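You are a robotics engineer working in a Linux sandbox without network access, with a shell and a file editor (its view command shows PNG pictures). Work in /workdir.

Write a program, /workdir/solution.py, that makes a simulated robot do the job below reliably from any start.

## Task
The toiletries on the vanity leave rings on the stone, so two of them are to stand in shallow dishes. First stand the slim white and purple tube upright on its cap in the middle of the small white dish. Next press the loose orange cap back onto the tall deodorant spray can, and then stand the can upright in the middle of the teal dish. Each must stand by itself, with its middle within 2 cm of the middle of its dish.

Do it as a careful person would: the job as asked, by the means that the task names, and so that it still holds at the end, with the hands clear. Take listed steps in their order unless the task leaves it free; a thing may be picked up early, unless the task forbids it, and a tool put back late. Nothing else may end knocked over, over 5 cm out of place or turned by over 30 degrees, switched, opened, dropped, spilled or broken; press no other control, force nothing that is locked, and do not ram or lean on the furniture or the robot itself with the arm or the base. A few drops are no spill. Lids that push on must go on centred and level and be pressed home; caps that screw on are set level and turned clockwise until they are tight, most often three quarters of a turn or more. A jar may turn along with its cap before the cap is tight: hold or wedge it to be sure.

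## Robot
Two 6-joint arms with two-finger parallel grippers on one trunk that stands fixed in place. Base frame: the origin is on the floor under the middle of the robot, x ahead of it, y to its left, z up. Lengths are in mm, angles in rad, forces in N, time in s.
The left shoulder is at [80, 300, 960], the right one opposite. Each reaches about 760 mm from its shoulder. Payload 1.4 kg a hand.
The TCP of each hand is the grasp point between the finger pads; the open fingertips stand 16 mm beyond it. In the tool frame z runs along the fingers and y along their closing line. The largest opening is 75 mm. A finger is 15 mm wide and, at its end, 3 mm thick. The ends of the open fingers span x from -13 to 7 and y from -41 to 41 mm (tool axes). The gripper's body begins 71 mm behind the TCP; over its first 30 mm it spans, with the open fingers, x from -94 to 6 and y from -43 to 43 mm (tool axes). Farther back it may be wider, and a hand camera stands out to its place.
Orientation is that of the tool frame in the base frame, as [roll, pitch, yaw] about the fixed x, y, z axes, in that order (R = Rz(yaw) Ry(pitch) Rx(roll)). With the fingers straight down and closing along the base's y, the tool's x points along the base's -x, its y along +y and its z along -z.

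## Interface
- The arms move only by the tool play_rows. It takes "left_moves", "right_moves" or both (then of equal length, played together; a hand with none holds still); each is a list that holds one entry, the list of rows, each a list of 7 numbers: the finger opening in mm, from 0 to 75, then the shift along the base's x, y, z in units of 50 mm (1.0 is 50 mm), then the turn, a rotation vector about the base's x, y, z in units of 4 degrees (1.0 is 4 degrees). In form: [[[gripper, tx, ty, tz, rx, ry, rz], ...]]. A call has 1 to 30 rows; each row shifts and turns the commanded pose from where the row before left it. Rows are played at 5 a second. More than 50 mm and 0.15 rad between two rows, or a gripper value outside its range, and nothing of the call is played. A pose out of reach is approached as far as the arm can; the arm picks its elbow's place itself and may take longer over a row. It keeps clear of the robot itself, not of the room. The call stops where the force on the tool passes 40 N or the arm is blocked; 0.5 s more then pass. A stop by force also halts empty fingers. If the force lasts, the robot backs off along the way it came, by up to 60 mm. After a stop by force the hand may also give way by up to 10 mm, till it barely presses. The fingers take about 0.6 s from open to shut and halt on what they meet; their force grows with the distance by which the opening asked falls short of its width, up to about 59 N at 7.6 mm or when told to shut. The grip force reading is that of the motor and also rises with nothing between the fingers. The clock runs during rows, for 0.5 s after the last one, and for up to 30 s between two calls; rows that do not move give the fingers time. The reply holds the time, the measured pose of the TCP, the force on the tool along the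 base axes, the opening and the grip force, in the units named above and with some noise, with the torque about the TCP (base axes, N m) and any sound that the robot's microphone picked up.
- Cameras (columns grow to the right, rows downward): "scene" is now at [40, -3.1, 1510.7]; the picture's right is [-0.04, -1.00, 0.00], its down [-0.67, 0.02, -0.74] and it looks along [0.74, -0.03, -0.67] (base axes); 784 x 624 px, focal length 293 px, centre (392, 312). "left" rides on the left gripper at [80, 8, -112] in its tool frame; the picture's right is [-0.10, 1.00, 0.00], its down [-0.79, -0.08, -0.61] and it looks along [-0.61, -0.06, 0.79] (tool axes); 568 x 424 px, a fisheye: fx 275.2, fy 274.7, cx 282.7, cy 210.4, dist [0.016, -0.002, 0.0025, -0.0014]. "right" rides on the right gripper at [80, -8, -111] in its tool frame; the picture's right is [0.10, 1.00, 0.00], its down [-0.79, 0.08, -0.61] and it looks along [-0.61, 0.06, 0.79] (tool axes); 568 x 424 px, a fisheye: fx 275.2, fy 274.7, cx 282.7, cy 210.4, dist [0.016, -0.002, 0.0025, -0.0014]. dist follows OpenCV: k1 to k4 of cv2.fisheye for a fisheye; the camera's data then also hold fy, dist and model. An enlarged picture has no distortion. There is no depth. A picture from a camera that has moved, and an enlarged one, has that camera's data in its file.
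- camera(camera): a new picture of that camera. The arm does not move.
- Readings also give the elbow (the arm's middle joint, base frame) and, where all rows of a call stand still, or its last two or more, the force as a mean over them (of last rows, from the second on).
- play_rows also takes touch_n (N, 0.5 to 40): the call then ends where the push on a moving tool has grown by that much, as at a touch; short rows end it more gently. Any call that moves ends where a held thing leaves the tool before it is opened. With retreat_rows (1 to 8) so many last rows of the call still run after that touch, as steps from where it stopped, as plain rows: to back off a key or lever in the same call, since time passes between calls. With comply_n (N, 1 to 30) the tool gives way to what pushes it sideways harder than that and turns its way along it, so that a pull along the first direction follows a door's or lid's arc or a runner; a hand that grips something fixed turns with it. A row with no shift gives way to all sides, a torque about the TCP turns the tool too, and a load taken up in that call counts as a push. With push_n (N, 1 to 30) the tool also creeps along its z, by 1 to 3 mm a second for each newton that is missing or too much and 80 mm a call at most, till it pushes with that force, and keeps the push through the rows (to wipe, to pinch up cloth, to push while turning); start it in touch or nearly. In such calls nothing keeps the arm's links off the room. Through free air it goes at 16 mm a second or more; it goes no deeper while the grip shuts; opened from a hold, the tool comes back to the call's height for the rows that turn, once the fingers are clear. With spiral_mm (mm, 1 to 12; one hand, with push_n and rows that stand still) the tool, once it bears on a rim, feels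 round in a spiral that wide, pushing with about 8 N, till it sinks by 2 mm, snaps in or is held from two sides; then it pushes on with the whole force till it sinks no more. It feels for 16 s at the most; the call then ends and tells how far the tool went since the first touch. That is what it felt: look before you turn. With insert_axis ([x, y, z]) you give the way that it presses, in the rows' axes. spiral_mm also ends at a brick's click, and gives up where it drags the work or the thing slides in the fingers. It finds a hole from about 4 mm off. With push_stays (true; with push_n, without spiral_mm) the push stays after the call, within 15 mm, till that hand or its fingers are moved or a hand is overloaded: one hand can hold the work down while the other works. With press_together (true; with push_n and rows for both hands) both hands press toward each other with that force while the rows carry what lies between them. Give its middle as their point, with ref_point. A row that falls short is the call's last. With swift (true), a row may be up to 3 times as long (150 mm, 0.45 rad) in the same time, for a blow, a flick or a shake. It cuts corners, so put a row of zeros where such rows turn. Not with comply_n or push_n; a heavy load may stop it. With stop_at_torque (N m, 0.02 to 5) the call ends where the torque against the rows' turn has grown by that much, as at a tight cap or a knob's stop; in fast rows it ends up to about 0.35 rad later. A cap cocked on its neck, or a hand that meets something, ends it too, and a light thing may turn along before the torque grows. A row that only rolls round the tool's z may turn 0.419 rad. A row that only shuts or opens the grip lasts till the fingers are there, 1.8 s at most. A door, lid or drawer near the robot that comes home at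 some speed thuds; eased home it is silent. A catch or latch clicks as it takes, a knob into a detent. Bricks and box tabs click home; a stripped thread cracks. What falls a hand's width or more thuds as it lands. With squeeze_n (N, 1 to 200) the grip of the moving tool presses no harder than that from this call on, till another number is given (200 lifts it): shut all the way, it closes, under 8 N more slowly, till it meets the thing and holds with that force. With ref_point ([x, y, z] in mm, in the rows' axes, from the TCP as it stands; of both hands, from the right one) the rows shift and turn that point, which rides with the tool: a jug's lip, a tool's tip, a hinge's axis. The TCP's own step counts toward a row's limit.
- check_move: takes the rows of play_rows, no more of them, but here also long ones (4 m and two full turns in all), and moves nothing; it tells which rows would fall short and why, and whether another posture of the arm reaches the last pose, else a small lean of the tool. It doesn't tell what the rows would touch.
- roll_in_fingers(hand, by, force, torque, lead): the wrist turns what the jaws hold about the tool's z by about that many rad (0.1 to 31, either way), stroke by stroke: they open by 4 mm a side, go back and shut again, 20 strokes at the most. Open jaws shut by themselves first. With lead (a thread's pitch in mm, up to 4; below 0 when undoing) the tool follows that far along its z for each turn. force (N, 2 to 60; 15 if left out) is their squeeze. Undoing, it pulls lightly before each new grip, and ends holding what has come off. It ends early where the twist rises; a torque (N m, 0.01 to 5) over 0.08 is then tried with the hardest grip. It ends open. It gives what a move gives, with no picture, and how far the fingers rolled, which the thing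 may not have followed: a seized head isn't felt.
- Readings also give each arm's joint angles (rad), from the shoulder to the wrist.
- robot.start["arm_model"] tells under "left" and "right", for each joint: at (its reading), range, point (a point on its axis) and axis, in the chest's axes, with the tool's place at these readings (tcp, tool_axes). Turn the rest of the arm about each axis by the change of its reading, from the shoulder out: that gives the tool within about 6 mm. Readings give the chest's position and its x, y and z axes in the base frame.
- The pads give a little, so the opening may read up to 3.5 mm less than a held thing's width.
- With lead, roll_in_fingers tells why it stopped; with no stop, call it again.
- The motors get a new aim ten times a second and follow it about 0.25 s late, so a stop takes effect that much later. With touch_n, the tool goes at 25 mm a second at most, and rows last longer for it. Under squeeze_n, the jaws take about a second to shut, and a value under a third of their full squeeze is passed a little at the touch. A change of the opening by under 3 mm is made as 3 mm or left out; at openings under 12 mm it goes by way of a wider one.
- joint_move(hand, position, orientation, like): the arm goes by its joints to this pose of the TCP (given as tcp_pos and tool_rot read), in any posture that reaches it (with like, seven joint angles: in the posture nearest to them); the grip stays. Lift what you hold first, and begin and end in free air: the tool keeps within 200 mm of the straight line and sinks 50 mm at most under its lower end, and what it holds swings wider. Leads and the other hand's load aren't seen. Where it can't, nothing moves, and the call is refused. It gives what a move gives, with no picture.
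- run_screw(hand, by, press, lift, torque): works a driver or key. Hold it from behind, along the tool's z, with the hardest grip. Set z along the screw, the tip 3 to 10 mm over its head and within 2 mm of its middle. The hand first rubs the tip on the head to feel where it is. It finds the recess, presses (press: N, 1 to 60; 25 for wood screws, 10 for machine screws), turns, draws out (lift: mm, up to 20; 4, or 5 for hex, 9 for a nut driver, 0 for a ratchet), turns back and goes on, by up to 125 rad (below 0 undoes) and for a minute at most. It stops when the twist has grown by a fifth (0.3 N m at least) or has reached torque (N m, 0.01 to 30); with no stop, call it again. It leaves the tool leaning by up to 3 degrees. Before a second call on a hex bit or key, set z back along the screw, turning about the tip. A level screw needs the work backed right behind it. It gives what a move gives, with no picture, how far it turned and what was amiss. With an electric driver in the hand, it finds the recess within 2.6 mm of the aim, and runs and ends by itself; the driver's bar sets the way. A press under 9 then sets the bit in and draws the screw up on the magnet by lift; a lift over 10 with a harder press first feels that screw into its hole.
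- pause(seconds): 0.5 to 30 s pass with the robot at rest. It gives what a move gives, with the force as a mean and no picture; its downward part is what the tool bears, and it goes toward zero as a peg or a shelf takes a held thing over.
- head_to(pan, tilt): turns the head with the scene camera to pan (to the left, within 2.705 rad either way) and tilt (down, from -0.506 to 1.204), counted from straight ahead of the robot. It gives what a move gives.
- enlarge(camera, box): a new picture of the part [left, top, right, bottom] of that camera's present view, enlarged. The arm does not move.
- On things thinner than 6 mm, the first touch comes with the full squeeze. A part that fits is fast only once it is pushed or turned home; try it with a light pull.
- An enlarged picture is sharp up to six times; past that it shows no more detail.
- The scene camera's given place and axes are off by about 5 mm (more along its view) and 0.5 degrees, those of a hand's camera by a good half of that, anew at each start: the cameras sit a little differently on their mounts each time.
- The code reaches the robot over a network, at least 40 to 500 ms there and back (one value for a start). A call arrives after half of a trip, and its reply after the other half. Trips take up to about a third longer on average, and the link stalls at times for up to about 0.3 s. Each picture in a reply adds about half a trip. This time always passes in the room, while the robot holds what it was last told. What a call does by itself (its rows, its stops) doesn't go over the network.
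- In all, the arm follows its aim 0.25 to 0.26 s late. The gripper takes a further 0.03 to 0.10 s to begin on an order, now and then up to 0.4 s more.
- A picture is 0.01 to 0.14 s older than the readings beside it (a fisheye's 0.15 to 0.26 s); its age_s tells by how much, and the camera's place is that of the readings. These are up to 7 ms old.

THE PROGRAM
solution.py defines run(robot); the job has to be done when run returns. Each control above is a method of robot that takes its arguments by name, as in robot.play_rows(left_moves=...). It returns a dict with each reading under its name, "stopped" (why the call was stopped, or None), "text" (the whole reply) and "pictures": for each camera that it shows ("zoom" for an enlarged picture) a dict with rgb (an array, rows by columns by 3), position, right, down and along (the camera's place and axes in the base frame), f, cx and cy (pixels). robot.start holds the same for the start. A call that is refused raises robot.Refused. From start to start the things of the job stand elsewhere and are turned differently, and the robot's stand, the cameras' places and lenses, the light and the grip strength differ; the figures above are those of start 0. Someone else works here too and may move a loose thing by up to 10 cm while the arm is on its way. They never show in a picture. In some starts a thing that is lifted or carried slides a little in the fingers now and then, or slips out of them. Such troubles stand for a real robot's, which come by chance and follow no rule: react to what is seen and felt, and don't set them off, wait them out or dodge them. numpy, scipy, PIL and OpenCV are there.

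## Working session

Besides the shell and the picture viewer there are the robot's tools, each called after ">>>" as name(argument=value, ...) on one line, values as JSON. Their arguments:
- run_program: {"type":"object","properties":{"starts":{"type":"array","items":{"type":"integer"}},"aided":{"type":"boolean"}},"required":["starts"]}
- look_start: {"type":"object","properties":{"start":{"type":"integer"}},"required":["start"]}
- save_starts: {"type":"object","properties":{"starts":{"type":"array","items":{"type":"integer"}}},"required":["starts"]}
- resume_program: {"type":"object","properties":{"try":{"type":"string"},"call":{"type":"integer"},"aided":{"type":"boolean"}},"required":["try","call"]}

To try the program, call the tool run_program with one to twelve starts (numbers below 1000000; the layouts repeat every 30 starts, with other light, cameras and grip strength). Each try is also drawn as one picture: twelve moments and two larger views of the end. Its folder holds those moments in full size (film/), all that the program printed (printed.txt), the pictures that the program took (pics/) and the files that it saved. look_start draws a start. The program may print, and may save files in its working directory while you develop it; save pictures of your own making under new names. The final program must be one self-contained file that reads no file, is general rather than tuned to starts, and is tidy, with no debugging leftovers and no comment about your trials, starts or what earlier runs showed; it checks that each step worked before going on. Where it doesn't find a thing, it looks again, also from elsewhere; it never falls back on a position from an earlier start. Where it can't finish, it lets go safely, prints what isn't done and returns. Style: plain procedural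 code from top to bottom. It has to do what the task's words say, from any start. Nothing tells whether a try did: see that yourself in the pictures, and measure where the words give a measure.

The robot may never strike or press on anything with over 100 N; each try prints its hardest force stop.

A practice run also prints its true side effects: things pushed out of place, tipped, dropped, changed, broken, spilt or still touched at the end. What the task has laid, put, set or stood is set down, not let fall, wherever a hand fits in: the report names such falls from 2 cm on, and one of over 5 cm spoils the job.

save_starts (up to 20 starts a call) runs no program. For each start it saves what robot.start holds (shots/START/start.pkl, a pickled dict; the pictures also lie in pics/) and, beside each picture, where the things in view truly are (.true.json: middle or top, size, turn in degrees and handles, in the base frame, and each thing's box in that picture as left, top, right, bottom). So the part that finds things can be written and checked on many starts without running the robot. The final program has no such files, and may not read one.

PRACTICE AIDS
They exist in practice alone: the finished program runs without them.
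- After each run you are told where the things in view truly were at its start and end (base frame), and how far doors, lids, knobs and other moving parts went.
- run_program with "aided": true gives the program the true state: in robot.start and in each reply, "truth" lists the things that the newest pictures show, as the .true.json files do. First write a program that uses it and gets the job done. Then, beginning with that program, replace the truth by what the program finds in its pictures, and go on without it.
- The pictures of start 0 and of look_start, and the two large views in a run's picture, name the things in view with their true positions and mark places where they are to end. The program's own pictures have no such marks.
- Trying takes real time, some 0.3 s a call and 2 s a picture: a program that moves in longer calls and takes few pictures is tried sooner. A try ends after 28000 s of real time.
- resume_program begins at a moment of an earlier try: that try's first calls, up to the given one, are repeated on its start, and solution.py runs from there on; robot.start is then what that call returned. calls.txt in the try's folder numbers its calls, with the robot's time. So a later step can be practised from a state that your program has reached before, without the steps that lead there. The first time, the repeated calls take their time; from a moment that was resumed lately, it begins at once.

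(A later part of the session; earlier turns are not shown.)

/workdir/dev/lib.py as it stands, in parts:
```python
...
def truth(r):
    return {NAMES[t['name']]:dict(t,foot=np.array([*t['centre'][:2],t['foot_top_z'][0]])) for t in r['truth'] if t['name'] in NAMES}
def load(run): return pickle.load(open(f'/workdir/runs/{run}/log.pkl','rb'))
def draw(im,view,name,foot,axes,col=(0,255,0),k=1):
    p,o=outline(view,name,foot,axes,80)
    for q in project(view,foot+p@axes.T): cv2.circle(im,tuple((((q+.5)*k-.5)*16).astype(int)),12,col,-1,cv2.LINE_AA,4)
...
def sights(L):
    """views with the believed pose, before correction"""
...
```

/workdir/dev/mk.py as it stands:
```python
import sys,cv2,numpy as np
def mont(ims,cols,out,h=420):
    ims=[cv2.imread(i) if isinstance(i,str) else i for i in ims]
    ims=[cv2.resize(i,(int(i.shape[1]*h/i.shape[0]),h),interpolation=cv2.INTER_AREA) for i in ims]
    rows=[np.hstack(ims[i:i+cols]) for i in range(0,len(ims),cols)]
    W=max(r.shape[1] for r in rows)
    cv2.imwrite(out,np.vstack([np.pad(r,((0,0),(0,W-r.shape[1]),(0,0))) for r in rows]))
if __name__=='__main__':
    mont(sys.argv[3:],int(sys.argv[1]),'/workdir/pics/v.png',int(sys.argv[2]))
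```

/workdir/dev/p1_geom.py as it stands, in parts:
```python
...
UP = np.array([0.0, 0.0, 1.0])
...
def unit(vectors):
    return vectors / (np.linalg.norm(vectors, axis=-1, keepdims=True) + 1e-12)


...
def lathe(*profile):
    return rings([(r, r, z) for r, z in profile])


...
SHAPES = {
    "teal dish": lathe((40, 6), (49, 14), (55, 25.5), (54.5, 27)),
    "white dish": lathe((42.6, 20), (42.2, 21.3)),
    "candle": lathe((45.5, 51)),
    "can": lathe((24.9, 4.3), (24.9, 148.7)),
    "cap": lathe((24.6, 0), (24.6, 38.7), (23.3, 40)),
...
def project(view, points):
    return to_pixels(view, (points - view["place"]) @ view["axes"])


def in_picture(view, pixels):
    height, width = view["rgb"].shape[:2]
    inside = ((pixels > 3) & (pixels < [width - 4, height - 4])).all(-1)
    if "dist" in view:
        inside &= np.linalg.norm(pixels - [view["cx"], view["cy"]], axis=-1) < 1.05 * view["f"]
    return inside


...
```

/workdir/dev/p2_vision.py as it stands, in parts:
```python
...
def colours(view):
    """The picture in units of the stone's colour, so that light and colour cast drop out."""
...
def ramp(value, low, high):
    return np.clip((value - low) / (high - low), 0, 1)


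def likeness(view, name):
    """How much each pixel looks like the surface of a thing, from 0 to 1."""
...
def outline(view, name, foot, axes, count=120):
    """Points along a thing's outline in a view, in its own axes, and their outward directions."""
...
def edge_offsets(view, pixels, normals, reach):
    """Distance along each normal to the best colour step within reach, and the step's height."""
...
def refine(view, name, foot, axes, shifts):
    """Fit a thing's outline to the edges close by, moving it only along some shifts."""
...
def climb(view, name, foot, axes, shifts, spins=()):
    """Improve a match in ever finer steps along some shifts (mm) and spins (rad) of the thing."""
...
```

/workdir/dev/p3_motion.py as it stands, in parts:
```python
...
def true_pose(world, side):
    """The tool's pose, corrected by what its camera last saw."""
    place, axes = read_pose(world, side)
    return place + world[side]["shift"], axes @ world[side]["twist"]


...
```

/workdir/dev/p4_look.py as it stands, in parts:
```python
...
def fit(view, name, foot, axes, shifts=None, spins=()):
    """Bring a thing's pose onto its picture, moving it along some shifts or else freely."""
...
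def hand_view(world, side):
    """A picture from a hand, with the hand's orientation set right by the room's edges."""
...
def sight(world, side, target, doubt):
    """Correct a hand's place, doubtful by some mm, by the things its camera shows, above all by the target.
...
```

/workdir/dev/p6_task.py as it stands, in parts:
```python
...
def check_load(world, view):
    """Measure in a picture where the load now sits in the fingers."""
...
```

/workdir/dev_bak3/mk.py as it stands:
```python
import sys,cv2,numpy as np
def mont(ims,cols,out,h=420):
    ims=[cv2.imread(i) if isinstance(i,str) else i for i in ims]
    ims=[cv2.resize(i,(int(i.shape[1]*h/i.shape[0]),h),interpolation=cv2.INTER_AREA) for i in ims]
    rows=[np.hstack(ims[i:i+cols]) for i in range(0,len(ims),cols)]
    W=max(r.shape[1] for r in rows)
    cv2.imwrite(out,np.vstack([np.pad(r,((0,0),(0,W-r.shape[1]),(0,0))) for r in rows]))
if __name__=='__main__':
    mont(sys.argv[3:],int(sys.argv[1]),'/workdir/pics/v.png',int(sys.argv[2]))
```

```bash
cd /workdir/dev && grep -v "found" /workdir/runs/019_start133/detail.txt | awk '$1<=22 || ($1>=135 && $1<=158)' | cut -c1-230; grep -v "found" /workdir/runs/019_start107/detail.txt | awk '$1>=76' | cut -c1-200
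```

```text
7 pick tube left cost 42 room 6 pitch 44 yaw -18 open 75 way 52
10  sight left tube shift [-1.8  3.7  2.4] teal  0.78 [ 3.8 -4.7  0.1] candl 0.90 [-12.1   3.1   5.6] white 0.60 [ 1.1 -1.2 -0.2] cap 0.97 [ 0.   1.5 -0.7] can 0.62 [ 2.2 -2.5  3.9] tube 0.58 [ 7.  -2.8 -3.5]
16  sight left tube shift [-2.1  4.4  3.6] teal  0.76 [ 2.4 -4.   1.5] candl 0.88 [-8.9  3.   3.4] white 0.73 [-0.2 -0.9  1.5] can 0.63 [-1.5  6.1  3. ] tube 0.54 [ 7.  -2.8 -2.6]
18  sight left tube shift [-3.2  1.9  6.5] teal  0.78 [  7.5 -15.9   2.9] candl 0.65 [-15.    2.1   5.6] white 0.80 [-2.4 -1.2  5.7] can 0.60 [ 4.6 -3.8  8.7] tube 0.58 [21.1 -6.9 -5.5]
22 pick tube left cost 44 room 9 pitch 38 yaw -11 open 75 way 46
137 load above cap gap 44.60 belief-goal [-0.4  0.  43.7]
145 lower [0.3 4.3 1.5 1.5 1.3 1.  0.4] contact [ 1.5  1.2 -3. ]
156 !! ['heard: snap']
156 pressed 25.00 True [4.19, 0.62, 23.05] [  0.8   0.2 -15.9]
157 load down cap gap 48.30
158 load let go cap gap 73.20
76 pick capped can right cost 19 room 72 pitch 30 yaw 13 open 75 way 37
78  sight right capped can shift [ 2.7  2.1 -1.8] candl 0.90 [-3.8 -7.5  2.2] cappe 0.81 [ 1.1  0.3 -0.3] tube 0.77 [-3.5 -7.3  4.7]
81  sight right capped can shift [ 2.4  4.  -3.3] candl 0.95 [-5.7 -7.3  0.5] cappe 0.82 [ 5.4  1.4 -0.3] tube 0.81 [-3.3 -6.2  1.3]
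83  sight right capped can shift [ 2.2  3.3 -0.6] candl 0.99 [-4.9 -9.4  3.6] cappe 0.74 [-0.9 -0.1 -0.3]
86 load held capped can gap 48.30
87 load lifted capped can gap 48.30
87 put teal dish right cost 0 room 61 pitch 30 yaw 19 open 75 way 37
88 load carried None capped can gap 48.30
89  sight right teal dish shift [-0.1  1.3 -2.5] teal  0.38 [ 8.2  4.9 -7.4] candl 0.64 [-3.1 -2.9  0.2] white 0.41 [ 1.3  1.8 -0.3] tube 0.69 [ 1.   1.7 -0.4]
91 from head True [-2.4  0.2  0. ]
92  sight right None shift [-0.3  0.4 -2.3] candl 0.63 [ 8.4  6.7 -3.9] white 0.41 [0.9 0.8 0.2] tube 0.69 [-0.1 -0.4  0.8]
92 load seen capped can 0.44 [ 1.1 -0.7  0. ]
96 load above capped can gap 48.30 belief-goal [ 0.1  1.2 32. ]
105 lower [ 2.7  2.   3.1  1.4  2.6  2.3  0.4 -0.3] contact [ 1.4  0.6 -1.1]
106 load down capped can gap 48.30
107 load let go capped can gap 73.20
111 cpu 29.58
```

```bash
cd /workdir/dev && cat > v8.py <<'E'
from lib import *
ims=[]
for arg in sys.argv[1:]:
  run,ns=arg.split(':'); L=load(run)
  for n,w,side,target,T in sights(L):
    if str(n) not in ns.split(','): continue
    v=sight(w,side,target,20) or hand_view(w,side)
    im=cv2.resize(v['rgb'][:,:,::-1],None,fx=3,fy=3,interpolation=cv2.INTER_CUBIC)
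    for k,(f,A) in w['things'].items(): draw(im,v,k,f,A,k=3)
    l=w['load']
    if l:
        p,R=true_pose(w,side); draw(im,v,l['name'],p+R@l['offset'],R@l['axes'],(255,0,0),3)
        check_load(w,v); draw(im,v,l['name'],p+R@l['offset'],R@l['axes'],(255,255,0),3); print(run,n,l['offset'],np.degrees(Rotation.from_matrix(R@l['axes']).as_euler('xyz')))
    ims.append(im[:800,560:1160][::-1,::-1])
mont(ims,4,'../pics/v.png',620)
E
python3 v8.py 019_start106:113,137,160,223,102,104 019_start133:135 018_start100:82,83
```

```text
019_start106 113 [19.1  1.3 19.4] [ -0.8   1.6 -36.3]
019_start106 137 [21.5 -0.2 12.2] [ -4.6   4.8 -36.6]
019_start106 160 [23.9  0.1 -2.8] [ -4.7   4.7 -36.2]
019_start106 223 [22.5  0.5 13.3] [  0.    1.3 -36. ]
018_start100 83 [20.2  1.3 16.3] [  0.1   0.  -29.5]
```

View /workdir/pics/v.png

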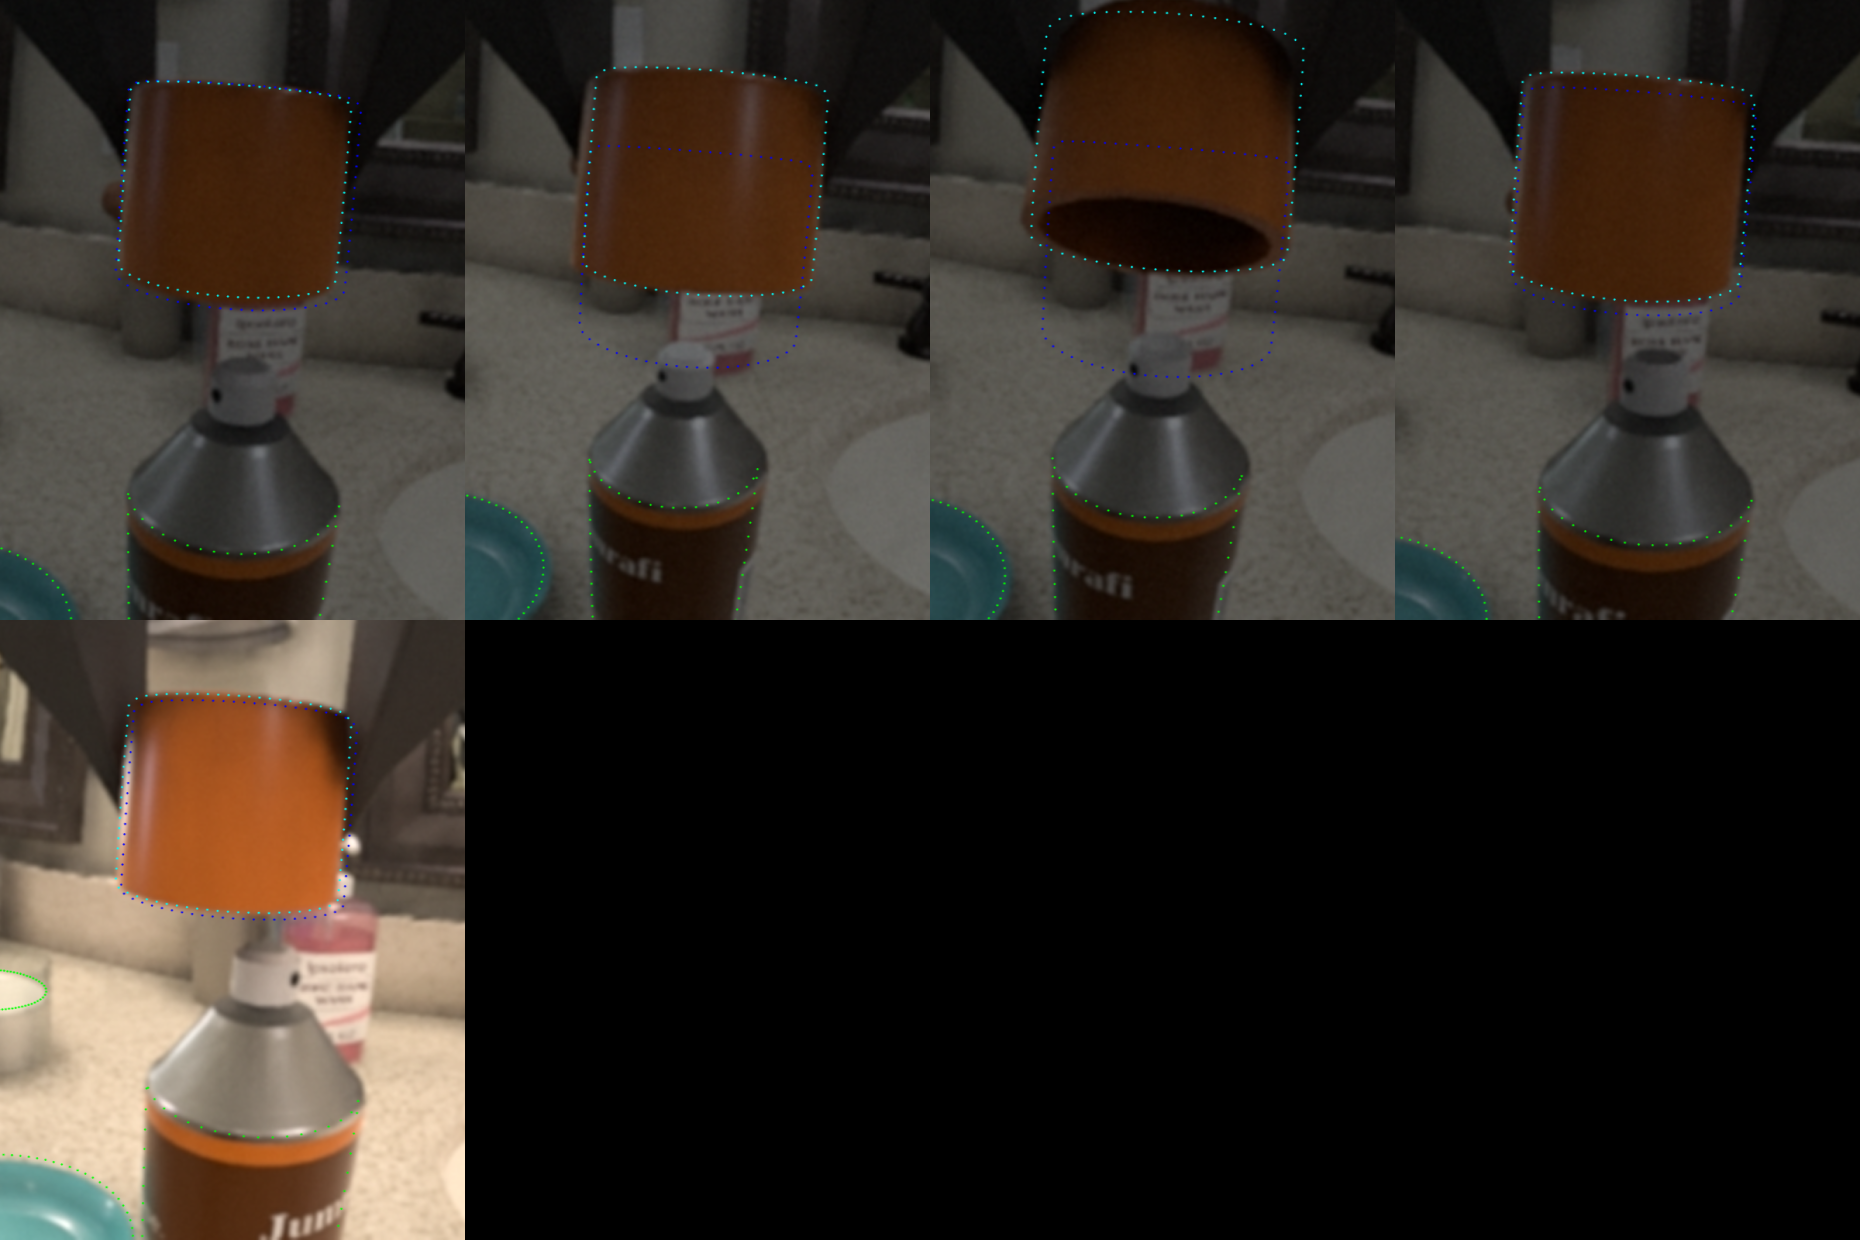

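```bash
cd /workdir/dev && cat > t29.py <<'E'
# cap-over-can estimate against truth
from lib import *
import lib,os
def samples():
    if os.path.exists('/tmp/capcan.pkl') and 'new' not in sys.argv: return pickle.load(open('/tmp/capcan.pkl','rb'))
    S=[]
    for run in sorted(os.listdir('/workdir/runs')):
        if run<'014' or not os.path.exists(f'/workdir/runs/{run}/log.pkl'): continue
        for n,w,side,target,T in sights(load(run)):
            if target=='can' and w['load'] and w['load']['name']=='cap':
                v=sight(w,side,target,20)
                if v is None: continue
                w['load'].setdefault('slack',0); del w['robot']
                S.append((run,n,w,side,T,v))
    pickle.dump(S,open('/tmp/capcan.pkl','wb')); return S
if __name__=='__main__':
  for run,n,w,side,T,v in samples():
    l=w['load']; p,R=true_pose(w,side); h=unit(R[:,2]*[1,1,0]); B=np.array([h,np.cross(UP,h),UP])
    prior=p+R@l['offset']; check_load(w,v); cap=p+R@l['offset']
    can=fit(v,'can',*w['things']['can'])[1]
    s=f"{run[:13]:13} gap {w['reply'][side+'_finger_gap']} seen-prior {B@(cap-prior)} can fit-belief {B@(can-w['things']['can'][0])}"
    if 'cap' in T:
        true=np.array(T['cap']['centre'])-19.3*UP-T['can']['foot']
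        s+=f" err prior {B@(prior-can-true)} err seen {B@(cap-can-true)} tilt {T['cap']['tilt']}"
    print(s)
E
OMP_NUM_THREADS=1 python3 t29.py new
```

```text
014_start0    gap 46.0 seen-prior [-0.1 -0.3  0.4] can fit-belief [ 8.   0.1 -5.4] err prior [-8.4 -0.   4.9] err seen [-8.5 -0.3  5.4] tilt 0
014_start25   gap 46.1 seen-prior [-6.4  2.2  2.7] can fit-belief [-1.1  0.1  0.7] err prior [ 9.2 -1.5 -1.7] err seen [2.8 0.7 0.9] tilt 2
014_start5    gap 44.1 seen-prior [-0.4 -0.6 -0.2] can fit-belief [ 1.1  0.6 -0.7] err prior [ 2.   0.2 -0.4] err seen [ 1.6 -0.4 -0.6] tilt 2
015_start0    gap 45.5 seen-prior [ 2.3 -0.2  0.3] can fit-belief [ 7.3  1.4 -5.1] err prior [-6.8 -0.8  3.1] err seen [-4.5 -1.   3.4] tilt 0
015_start1    gap 48.7 seen-prior [2.  0.4 1.2] can fit-belief [-0.  0. -0.] err prior [-0.6 -0.5  0.3] err seen [ 1.4 -0.1  1.5] tilt 1
015_start2    gap 46.2 seen-prior [0.9 2.  0.2] can fit-belief [ 2.  -0.1 -2. ] err prior [-8.3 -1.   5.3] err seen [-7.4  1.   5.5] tilt 2
015_start5    gap 44.1 seen-prior [ 2.8 -0.5 -0.8] can fit-belief [-0.5  0.   0.7] err prior [ 2.2  0.5 -2. ] err seen [ 5.   0.1 -2.8] tilt 1
016_start1    gap 48.0 seen-prior [5.6 0.2 0. ] can fit-belief [ 0.2  0.  -0.1] err prior [-2.1 -0.   1.2] err seen [3.5 0.2 1.2] tilt 1
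016_start5    gap 44.7 seen-prior [ 2.6 -0.7  0.4] can fit-belief [ 4.5  1.5 -3.7] err prior [-2.1 -1.   1.5] err seen [ 0.5 -1.7  1.9] tilt 1
016_start7    gap 47.0 seen-prior [-0.2 -5.   2. ] can fit-belief [ 7.7  0.4 -5.5] err prior [-14.8   5.6   7.5] err seen [-15.    0.6   9.4] tilt 1
018_start100  gap 45.3 seen-prior [0.1 1.3 1.2] can fit-belief [-1.7 -0.4  1. ] err prior [ 2.1 -0.8 -1.2] err seen [ 2.2  0.5 -0.1] tilt 0
018_start101  gap 44.0 seen-prior [-2.3 -1.4  4.5] can fit-belief [10.1  1.3 -6.7] err prior [-3.9 -0.3 -0. ] err seen [-6.1 -1.6  4.5] tilt 1
018_start102  gap 44.0 seen-prior [ 3.5  3.2 -0.6] can fit-belief [ 0.7  0.  -0.6] err prior [-6.1 -1.6  3.7] err seen [-2.7  1.7  3.1] tilt 1
018_start104  gap 45.4 seen-prior [1.5 0.1 0.3] can fit-belief [-7.6 -0.   5.8] err prior [ 2.3 -0.7 -1.3] err seen [ 3.8 -0.5 -0.9] tilt 0
018_start105  gap 43.9 seen-prior [ 3.   1.6 -1.1] can fit-belief [-0.7  0.1  0.8] err prior [ 3.2 -1.9 -1.6] err seen [ 6.3 -0.3 -2.6] tilt 0
019_start106  gap 43.6 seen-prior [7.2 1.2 0.2] can fit-belief [-0.6  0.   0.7]
019_start106  gap 47.9 seen-prior [-3.5 -1.4 16.6] can fit-belief [ 1.   0.2 -1.1]
019_start106  gap 47.2 seen-prior [-8.8  0.4 23.5] can fit-belief [-5.3 -1.1  4.9]
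019_start106  gap 43.9 seen-prior [-0.4  0.5  2.7] can fit-belief [-0.3  0.   0.4]
019_start107  gap 45.9 seen-prior [ 2.8 -2.5  0.2] can fit-belief [-0.3  0.   0.3]
019_start108  gap 44.1 seen-prior [ 3.7 -0.4 -0.6] can fit-belief [ 2.7  0.8 -2.1]
019_start109  gap 43.7 seen-prior [6.4 3.  0.2] can fit-belief [ 1.2 -0.1 -1.2]
019_start110  gap 45.3 seen-prior [ 3.1 -0.1 -1.9] can fit-belief [ 3.   0.3 -3.1]
019_start111  gap 44.4 seen-prior [ 1.9  2.  -0. ] can fit-belief [ 0.8 -0.  -0.6]
019_start112  gap 44.4 seen-prior [ 2.7 -0.9  0.2] can fit-belief [-0.1 -0.   0.3]
019_start133  gap 44.6 seen-prior [ 3.1  2.2 -0.6] can fit-belief [ 1.7 -0.2 -1.3]
```

```bash
cd /workdir/dev && cat > v9.py <<'E'
from t29 import *
ims=[]
for run,n,w,side,T,v in samples():
    if run not in sys.argv[1:]: continue
    f,A=w['things']['can']; c=project(v,f+140*UP).astype(int)
    im=cv2.resize(v['rgb'][:,:,::-1],None,fx=4,fy=4,interpolation=cv2.INTER_CUBIC)
    im=np.clip(im*(170/np.percentile(im,80)),0,255).astype(np.uint8)
    s,f1,_=climb(v,'can',f,A,np.array([[0,1,0],[.5,0,.86],[2.2,0,-1.2]]))
    draw(im,v,'can',f1,A,(255,0,0),k=4); draw(im,v,'can',fit(v,'can',f,A)[1],A,(0,255,0),k=4)
    ims.append(im[0:4*120,4*(c[0]-58):4*(c[0]+58)][::-1,::-1])
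mont(ims,4,'../pics/v.png',480)
E
python3 v9.py 014_start0 015_start0 016_start7 018_start101 018_start104 015_start2 018_start105 016_start5
```

```text
(no output)
```

View /workdir/pics/v.png

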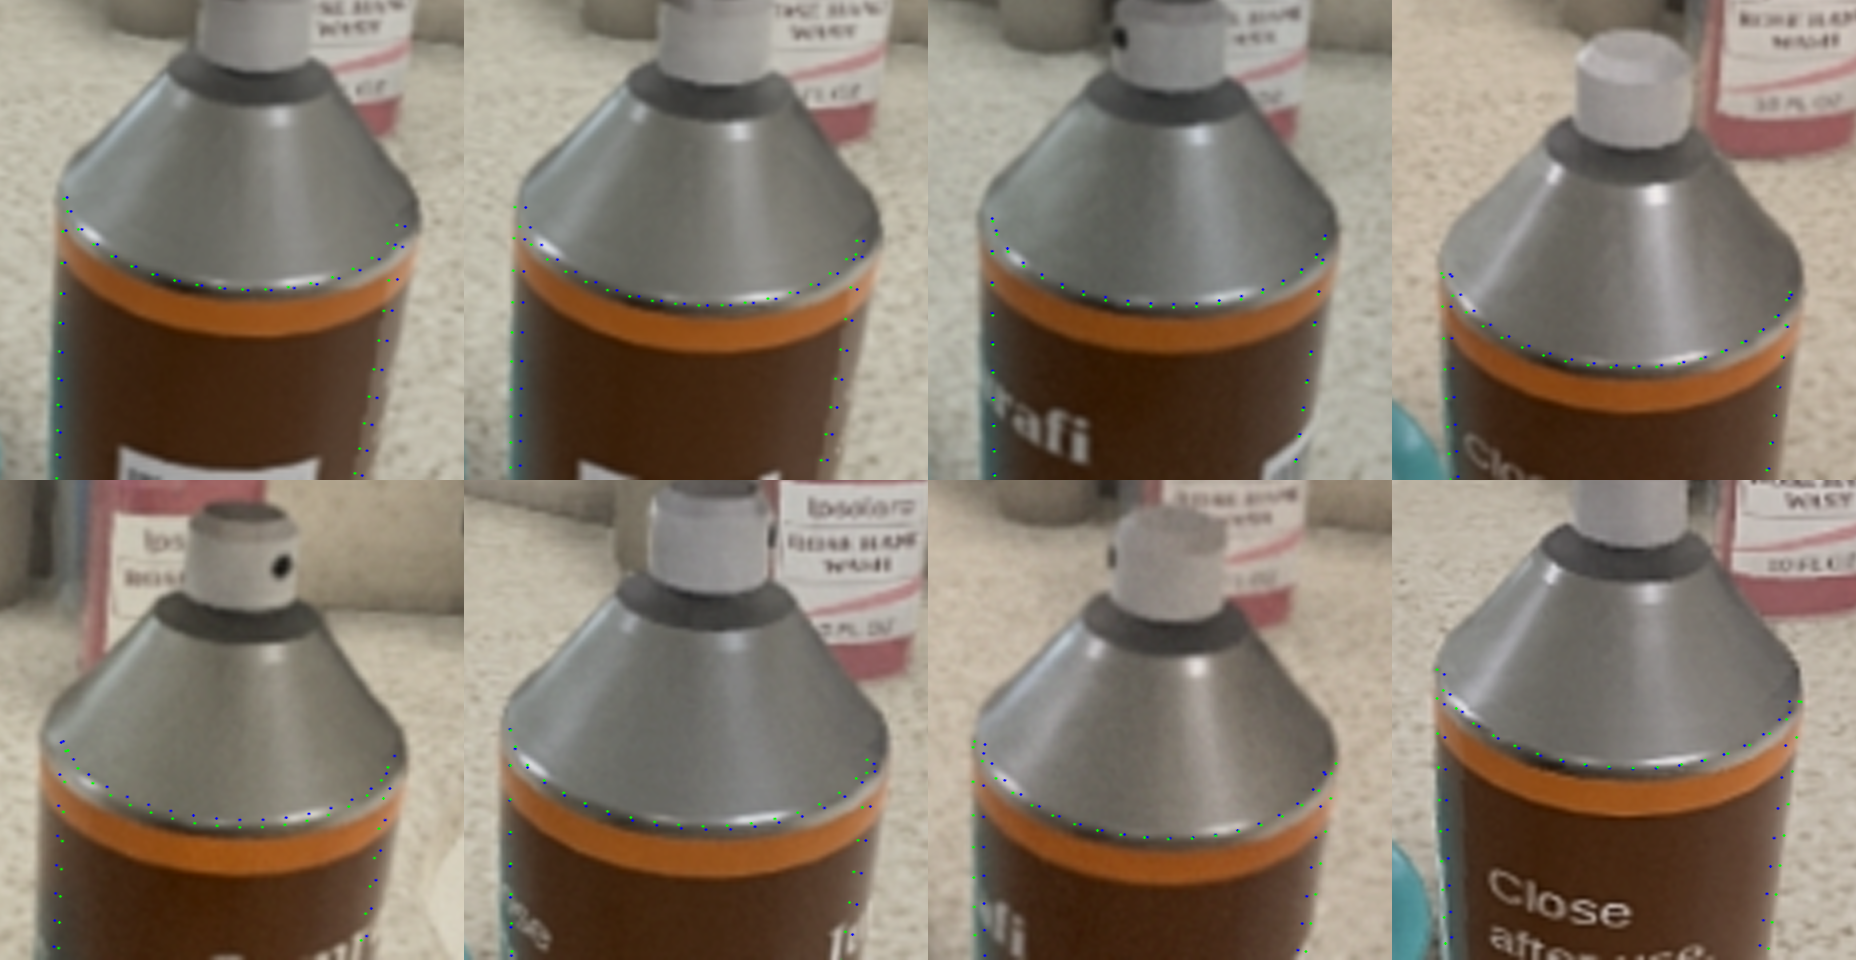

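```bash
cd /workdir/dev && cat > t30.py <<'E'
from t29 import *
from scipy.optimize import minimize
S=samples()
for t in S[0][4].values():
    if t['name'].startswith('deod'): print(t['name'],t['size'],t['centre'],t['foot_top_z'])
# band first, by its orange
def band_fit(v,f,A,z0,z1):
    lib.SHAPES['can_']=SHAPES['can']; lib.SHAPES['can']=lathe((24.9,z0),(24.9,z1)); keep=v.get('can'); v['can']=likeness(v,'cap')
    ray=unit(f+145*UP-v['place']); a=unit(np.cross(ray,UP)); sh=np.array([a,np.cross(ray,a),2.5*ray])
    s,f,_=climb(v,'can',f,A,sh)
    lib.SHAPES['can']=lib.SHAPES['can_']; v['can']=keep
    return s,f
ims=[]
prof=eval(sys.argv[1]); z0,z1=eval(sys.argv[2])
lib.SHAPES['top']=lathe(*prof)
for run,n,w,side,T,v in S:
    f,A=w['things']['can']; s,f1=band_fit(v,f,A,z0,z1)
    ray=unit(f+150*UP-v['place']); a=unit(np.cross(ray,UP)); sh=np.array([a,np.cross(ray,a),2.5*ray])
    f2=refine(v,'top',f1,A,sh)
    if run in sys.argv[3:]:
        print(run,s,f1-f,f2-f1)
        c=project(v,f2+152*UP).astype(int); k=6
        im=cv2.resize(v['rgb'][:,:,::-1],None,fx=k,fy=k,interpolation=cv2.INTER_CUBIC)
        im=np.clip(im*(170/np.percentile(im,80)),0,255).astype(np.uint8)
        draw(im,v,'top',f2,A,(0,255,0),k=k)
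        for q in project(v,f2+lathe((24.9,z1))): cv2.circle(im,tuple((((q+.5)*k-.5)*16).astype(int)),14,(255,0,0),-1,cv2.LINE_AA,4)
        ims.append(im[k*max(0,c[1]-38):k*(c[1]+50),k*(c[0]-52):k*(c[0]+52)][::-1,::-1])
mont(ims,3,'../pics/v.png',528)
E
python3 t30.py "[(24.9,142.5),(25,151),(24.2,153),(12,170)]" "142.5,147.5" 014_start0 016_start7 018_start101 018_start104 018_start105 016_start5
```

```text
deodorant spray [50.0, 50.0, 182.0] [499.0, -175.0, 986.0] [895.0, 1077.0]
deodorant cap [53.0, 48.0, 39.0] [494.0, -166.0, 1110.0] [1090.0, 1130.0]
014_start0 0.3533763488133748 [ 4.7  0.4 -5.6] [-1.  -0.2  1.6]
016_start5 0.3410342534383138 [ 6.5  2.2 -8.7] [-1.6 -0.5  2.9]
016_start7 0.36438735326131183 [-0.8  1.2 -2.7] [-2.  -0.2  2.3]
018_start101 0.3703120946884155 [ 7.7  2.2 -7.5] [-1.8 -0.4  1.8]
018_start104 0.3334887425104777 [ 1.9  0.6 -4.9] [-0.7 -0.8  2. ]
018_start105 0.3590185244878133 [ 4.4  2.  -5.3] [ 0.7  0.2 -0.1]
```

View /workdir/pics/v.png

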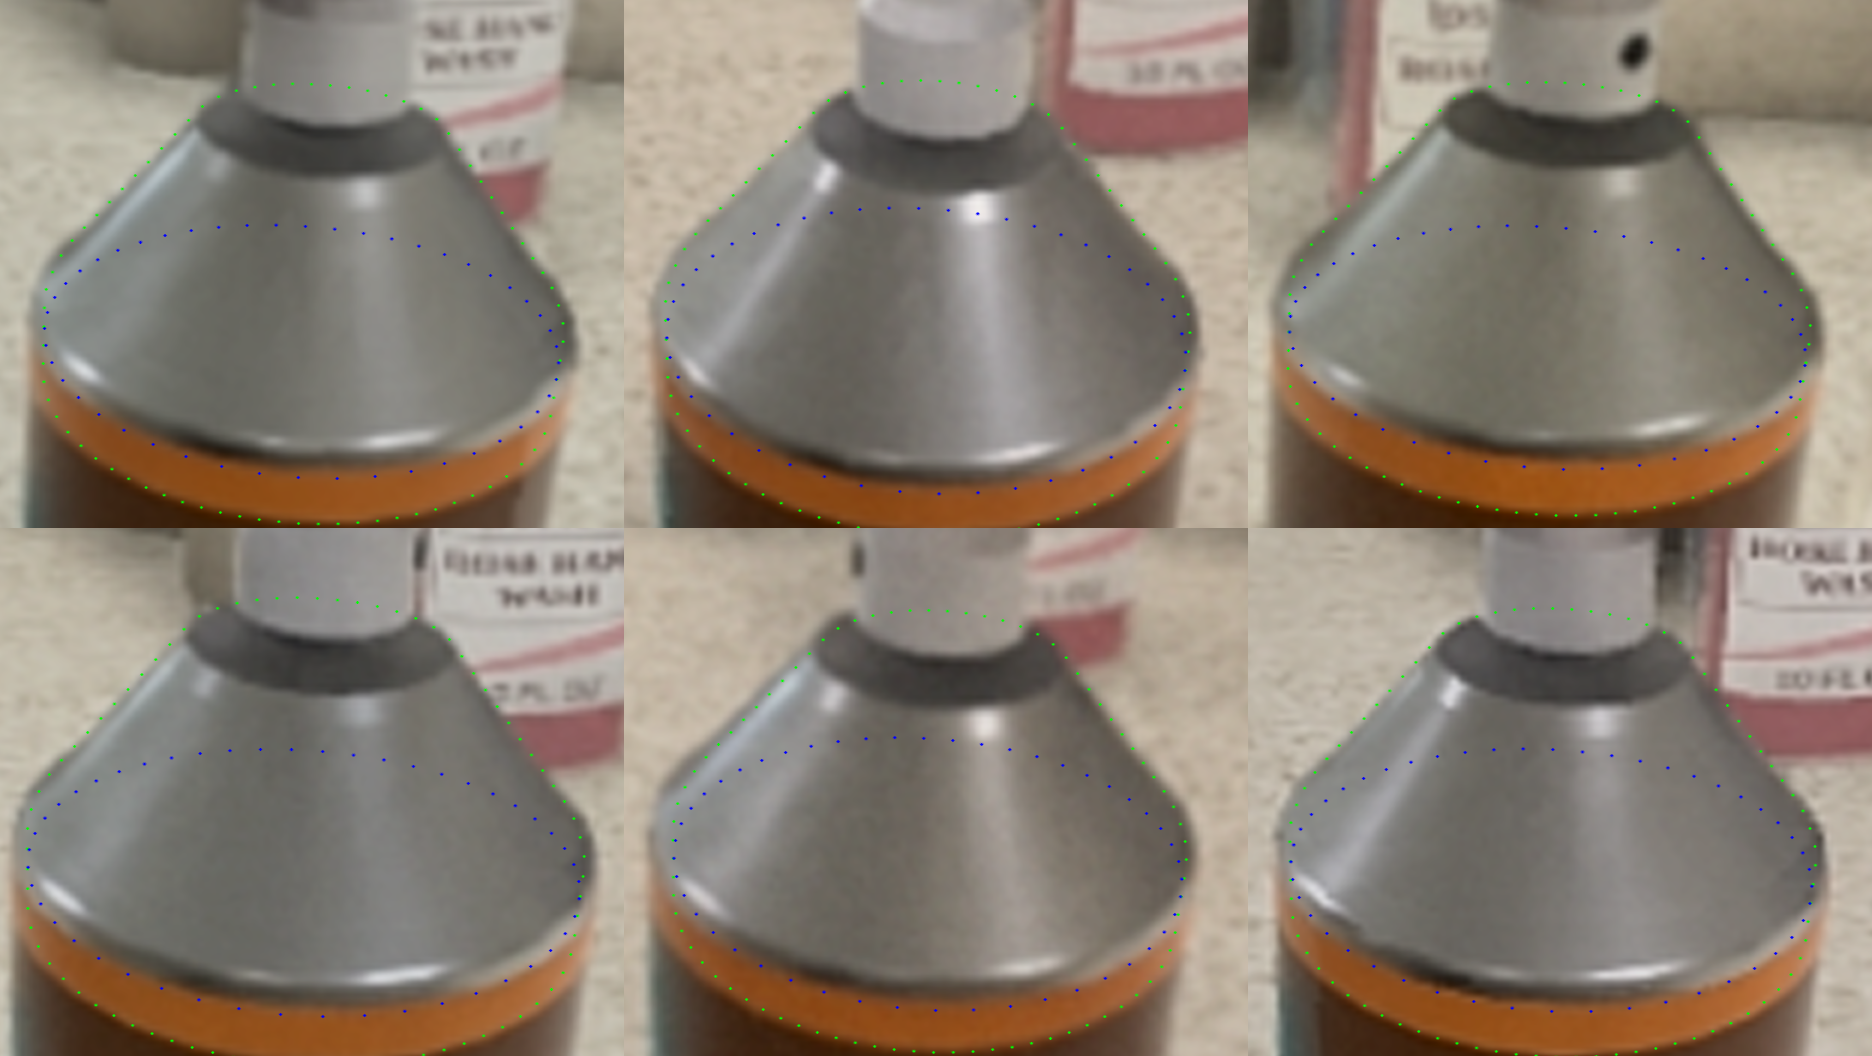

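```bash
cd /workdir/dev && cat > t31.py <<'E'
from t29 import *
from scipy.optimize import least_squares
S=samples()
print([ (T['cap']['size'],w['reply'][side+'_finger_gap']) for run,n,w,side,T,v in S if 'cap' in T][:15])
print([truth(load(r)[0][2])['cap']['size'] for r in ('018_start100','016_start5')])
def band_fit(v,f,A,z0,z1):
    lib.SHAPES['can_']=SHAPES['can']; lib.SHAPES['can']=lathe((24.9,z0),(24.9,z1)); keep=v.get('can'); v['can']=likeness(v,'cap')
    ray=unit(f+145*UP-v['place']); a=unit(np.cross(ray,UP)); sh=np.array([a,np.cross(ray,a),2.5*ray])
    s,f,_=climb(v,'can',f,A,sh)
    lib.SHAPES['can']=lib.SHAPES['can_']; v['can']=keep
    return f
def shape(p): return lathe((25,143),(p[0],p[1]),(p[2],p[3]),(p[4],p[5]))
p=np.array([25.2,149.5,24.4,152,11.5,169.])
F=[band_fit(v,*w['things']['can'],142.5,148.5) for run,n,w,side,T,v in S]; A=np.eye(3)
for it in range(8):
    lib.SHAPES['top']=shape(p); H=np.eye(6)*2.; g=np.zeros(6); res=[]
    for i,(run,n,w,side,T,v) in enumerate(S):
        ray=unit(F[i]+150*UP-v['place']); a=unit(np.cross(ray,UP)); sh=np.array([a,np.cross(ray,a),2.5*ray])
        F[i]=f=refine(v,'top',F[i],A,sh)
        pts,out=outline(v,'top',f,A); px=project(v,f+pts); nr=unit(project(v,f+pts+out)-px)
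        off,h=edge_offsets(v,px,nr,2.5); wt=ramp(h,.02,.15)/(1+(off/.9)**2)**2*in_picture(v,px); res.append(off)
        zs=[143,p[1],p[3],p[5]]; rad=unit(pts*[1,1,0]); J=[]
        for k in (1,2,3):
            b=np.interp(pts[:,2],zs,np.eye(4)[k])[:,None]
            J+=[((project(v,f+pts+.1*b*d)-px)*nr).sum(1)/.1 for d in (rad,UP)]
        J=np.array(J); K=np.array([((project(v,f+pts+.1*d)-px)*nr).sum(1)/.1 for d in sh])
        J=J-(J*wt)@K.T@np.linalg.solve((K*wt)@K.T,K)
        H+=(J*wt)@J.T; g+=(J*wt)@off
    p=p+np.linalg.solve(H,g); print(p.round(2).tolist(),np.median(np.abs(res)).round(3))
print(np.median(res,0))
pickle.dump(F,open('/tmp/F.pkl','wb'))
E
python3 t31.py
```

```text
[([53.0, 48.0, 39.0], 46.0), ([53.0, 48.0, 39.0], 46.1), ([53.0, 48.0, 39.0], 44.1), ([53.0, 48.0, 39.0], 45.5), ([53.0, 48.0, 39.0], 48.7), ([53.0, 48.0, 39.0], 46.2), ([53.0, 48.0, 39.0], 44.1), ([53.0, 48.0, 39.0], 48.0), ([53.0, 48.0, 39.0], 44.7), ([53.0, 48.0, 39.0], 47.0), ([53.0, 48.0, 39.0], 45.3), ([53.0, 48.0, 39.0], 44.0), ([53.0, 48.0, 39.0], 44.0), ([53.0, 48.0, 39.0], 45.4), ([53.0, 48.0, 39.0], 43.9)]
[[53.0, 48.0, 39.0], [53.0, 48.0, 39.0]]
[24.93, 149.66, 24.4, 150.81, 11.32, 168.33] 0.408
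[24.79, 149.44, 24.46, 150.07, 11.23, 167.91] 0.295
[24.72, 149.32, 24.56, 149.65, 11.11, 167.76] 0.216
[24.73, 149.12, 24.68, 149.41, 10.99, 167.77] 0.171
[24.77, 149.02, 24.6, 149.55, 10.89, 167.88] 0.156
[24.81, 148.76, 24.64, 149.49, 10.81, 167.96] 0.131
[24.84, 148.54, 24.62, 149.54, 10.78, 167.99] 0.125
[24.87, 148.43, 24.61, 149.57, 10.77, 168.01] 0.12
[-0.1  0.  -0.1 -0.  -0.  -0.2  0.   0.2  0.  -0.  -0.   0.  -0.   0.1  0.  -0.   0.  -0.   0.  -0.  -0.   0.   0.   0.   0.  -0.   0.   0.  -0.  -0.  -0.  -0.  -0.
  0.   0.  -0.   0.   0.  -0.   0.  -0.  -0.1  0.  -0.  -0.  -0.1 -0.  -0.  -0.1 -0.   1.3  0.9  0.3 -0.2 -0.1 -0.   0.   0.1  0.2  0.1  0.   0.   0.1  0.2  0.2  0.1
  0.1 -0.1 -0.2 -0.2 -0.2 -0.2 -0.1 -0.   0.1  0.   0.1 -0.1 -0.   0.   0.   0.   0.  -0.  -0.1  0.6 -0.6 -0.6 -0.7 -0.4 -0.2 -0.2  0.4  0.2 -0.3 -0.4  0.1  0.2  0.3
  0.2  0.1  0.   0.   0.  -0.1 -0.1 -0.2 -0.2 -0.2 -0.2 -0.2 -0.1  0.1  0.2  0.3  0.3  0.1 -0.  -0.1 -0.1]
```

```bash
cd /workdir/dev && cat > t32.py <<'E'
from t29 import *
S=samples(); F=pickle.load(open('/tmp/F.pkl','rb')); I=np.eye(3)
lib.SHAPES['top']=lathe((25,143),(24.9,148.4),(24.6,149.6),(10.8,168))
E=[]
for (run,n,w,side,T,v),f0 in zip(S,F):
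    l=w['load']; p,R=true_pose(w,side); h=unit(R[:,2]*[1,1,0]); B=np.array([h,np.cross(UP,h),UP])
    f=w['things']['can'][0]
    ray=unit(f+150*UP-v['place']); a=unit(np.cross(ray,UP)); sh=np.array([a,np.cross(ray,a),2.5*ray])
    f1=refine(v,'top',f,I,sh)
    g=np.log(cv2.GaussianBlur(colours(v),(0,0),.8)); v['top']=ramp(g[...,0],-1.0,-.6)*ramp(g[...,1],-.05,-.3)
    s2,f2,_=fit(v,'top',f,I); s3,f3,_=fit(v,'top',f+[8,4,-2],I)
    prior=p+R@l['offset']; check_load(w,v); cap=p+R@l['offset']
    s=f"{run[4:13]:9} F-belief {B@(f0-f)} refine-F {np.linalg.norm(f1-f0):.1f} fit-F {np.linalg.norm(f2-f0):.1f} {np.linalg.norm(f3-f0):.1f} {s2:.2f}"
    if 'cap' in T:
        true=np.array(T['cap']['centre'])-19.3*UP-T['can']['foot']
        s+=f" prior {B@(prior-f0-true)} seen {B@(cap-f0-true)}"; E.append([*(B@(prior-f0-true)),*(B@(cap-f0-true))])
    print(s)
print(np.mean(E,0),np.std(E,0))
E
python3 t32.py
```

```text
start0    F-belief [-4.8 -0.6  2. ] refine-F 0.1 fit-F 0.1 0.1 0.59 prior [ 4.4  0.7 -2.5] seen [ 4.3  0.4 -2. ]
start25   F-belief [-2.6 -0.1  2.4] refine-F 0.3 fit-F 20.7 27.6 0.36 prior [10.7 -1.3 -3.5] seen [ 4.3  1.  -0.8]
start5    F-belief [-3.1 -0.4  1.2] refine-F 0.1 fit-F 0.1 0.1 0.62 prior [ 6.3  1.2 -2.3] seen [ 5.8  0.6 -2.5]
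start0    F-belief [-2.  -0.1  0.2] refine-F 0.1 fit-F 0.1 0.1 0.62 prior [ 2.5  0.8 -2.2] seen [ 4.8  0.6 -1.9]
start1    F-belief [-2.1 -0.8  1.9] refine-F 0.3 fit-F 24.2 25.4 0.43 prior [ 1.6  0.4 -1.6] seen [ 3.6  0.7 -0.4]
start2    F-belief [-10.2  -0.2   5.1] refine-F 11.6 fit-F 0.1 0.1 0.60 prior [ 3.9 -0.9 -1.8] seen [ 4.8  1.1 -1.6]
start5    F-belief [-2.  -0.1  0.3] refine-F 0.1 fit-F 0.1 0.1 0.55 prior [ 3.7  0.7 -1.7] seen [ 6.5  0.2 -2.4]
start1    F-belief [-5.5 -0.5  2.5] refine-F 0.9 fit-F 32.0 21.0 0.43 prior [ 3.6  0.5 -1.4] seen [ 9.2  0.8 -1.4]
start5    F-belief [-2.1 -0.2  0.4] refine-F 0.1 fit-F 0.1 0.1 0.63 prior [ 4.5  0.7 -2.6] seen [ 7.1  0.1 -2.2]
start7    F-belief [-11.8   1.4   5.6] refine-F 7.2 fit-F 33.9 29.5 0.46 prior [ 4.6  4.7 -3.7] seen [ 4.5 -0.3 -1.7]
start100  F-belief [-4.7 -0.7  1.7] refine-F 0.2 fit-F 6.1 6.1 0.52 prior [ 5.1 -0.6 -2. ] seen [ 5.2  0.7 -0.8]
start101  F-belief [-1.7 -0.1 -0. ] refine-F 0.1 fit-F 0.0 0.1 0.58 prior [ 8.   1.2 -6.7] seen [ 5.8 -0.2 -2.2]
start102  F-belief [-9.2  0.6  4.7] refine-F 2.6 fit-F 0.1 0.0 0.48 prior [ 3.7 -2.1 -1.5] seen [ 7.2  1.1 -2.2]
start104  F-belief [-9.  -0.2  5.3] refine-F 7.2 fit-F 0.1 0.1 0.56 prior [ 3.7 -0.5 -0.8] seen [ 5.2 -0.4 -0.5]
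start105  F-belief [-2.5 -0.   0.6] refine-F 0.1 fit-F 0.1 0.1 0.55 prior [ 5.1 -1.8 -1.4] seen [ 8.2 -0.2 -2.5]
start106  F-belief [-2.  -0.1  0.3] refine-F 0.1 fit-F 0.1 0.1 0.60
start106  F-belief [-10.   -2.    7.1] refine-F 9.1 fit-F 0.1 0.1 0.65
start106  F-belief [-6.9 -1.2  4.7] refine-F 0.1 fit-F 0.1 0.1 0.62
start106  F-belief [-2.  -0.   0.2] refine-F 0.1 fit-F 0.1 0.1 0.57
start107  F-belief [-0.2 -0.5 -1.2] refine-F 3.3 fit-F 19.3 19.1 0.36
start108  F-belief [-1.9 -0.2  0.3] refine-F 0.1 fit-F 0.1 0.1 0.63
start109  F-belief [-2.7  0.2  0.3] refine-F 0.1 fit-F 0.1 0.1 0.60
start110  F-belief [-11.9  -0.5   6.5] refine-F 13.3 fit-F 0.1 0.1 0.62
start111  F-belief [-6.2  0.5  2.5] refine-F 2.5 fit-F 0.1 0.1 0.57
start112  F-belief [-0.8 -0.1 -0.8] refine-F 0.1 fit-F 0.1 0.1 0.54
start133  F-belief [ 0.7 -0.2 -1.9] refine-F 0.1 fit-F 0.1 0.1 0.52
[ 4.8  0.2 -2.4  5.8  0.4 -1.7] [2.2 1.6 1.4 1.5 0.5 0.7]
```

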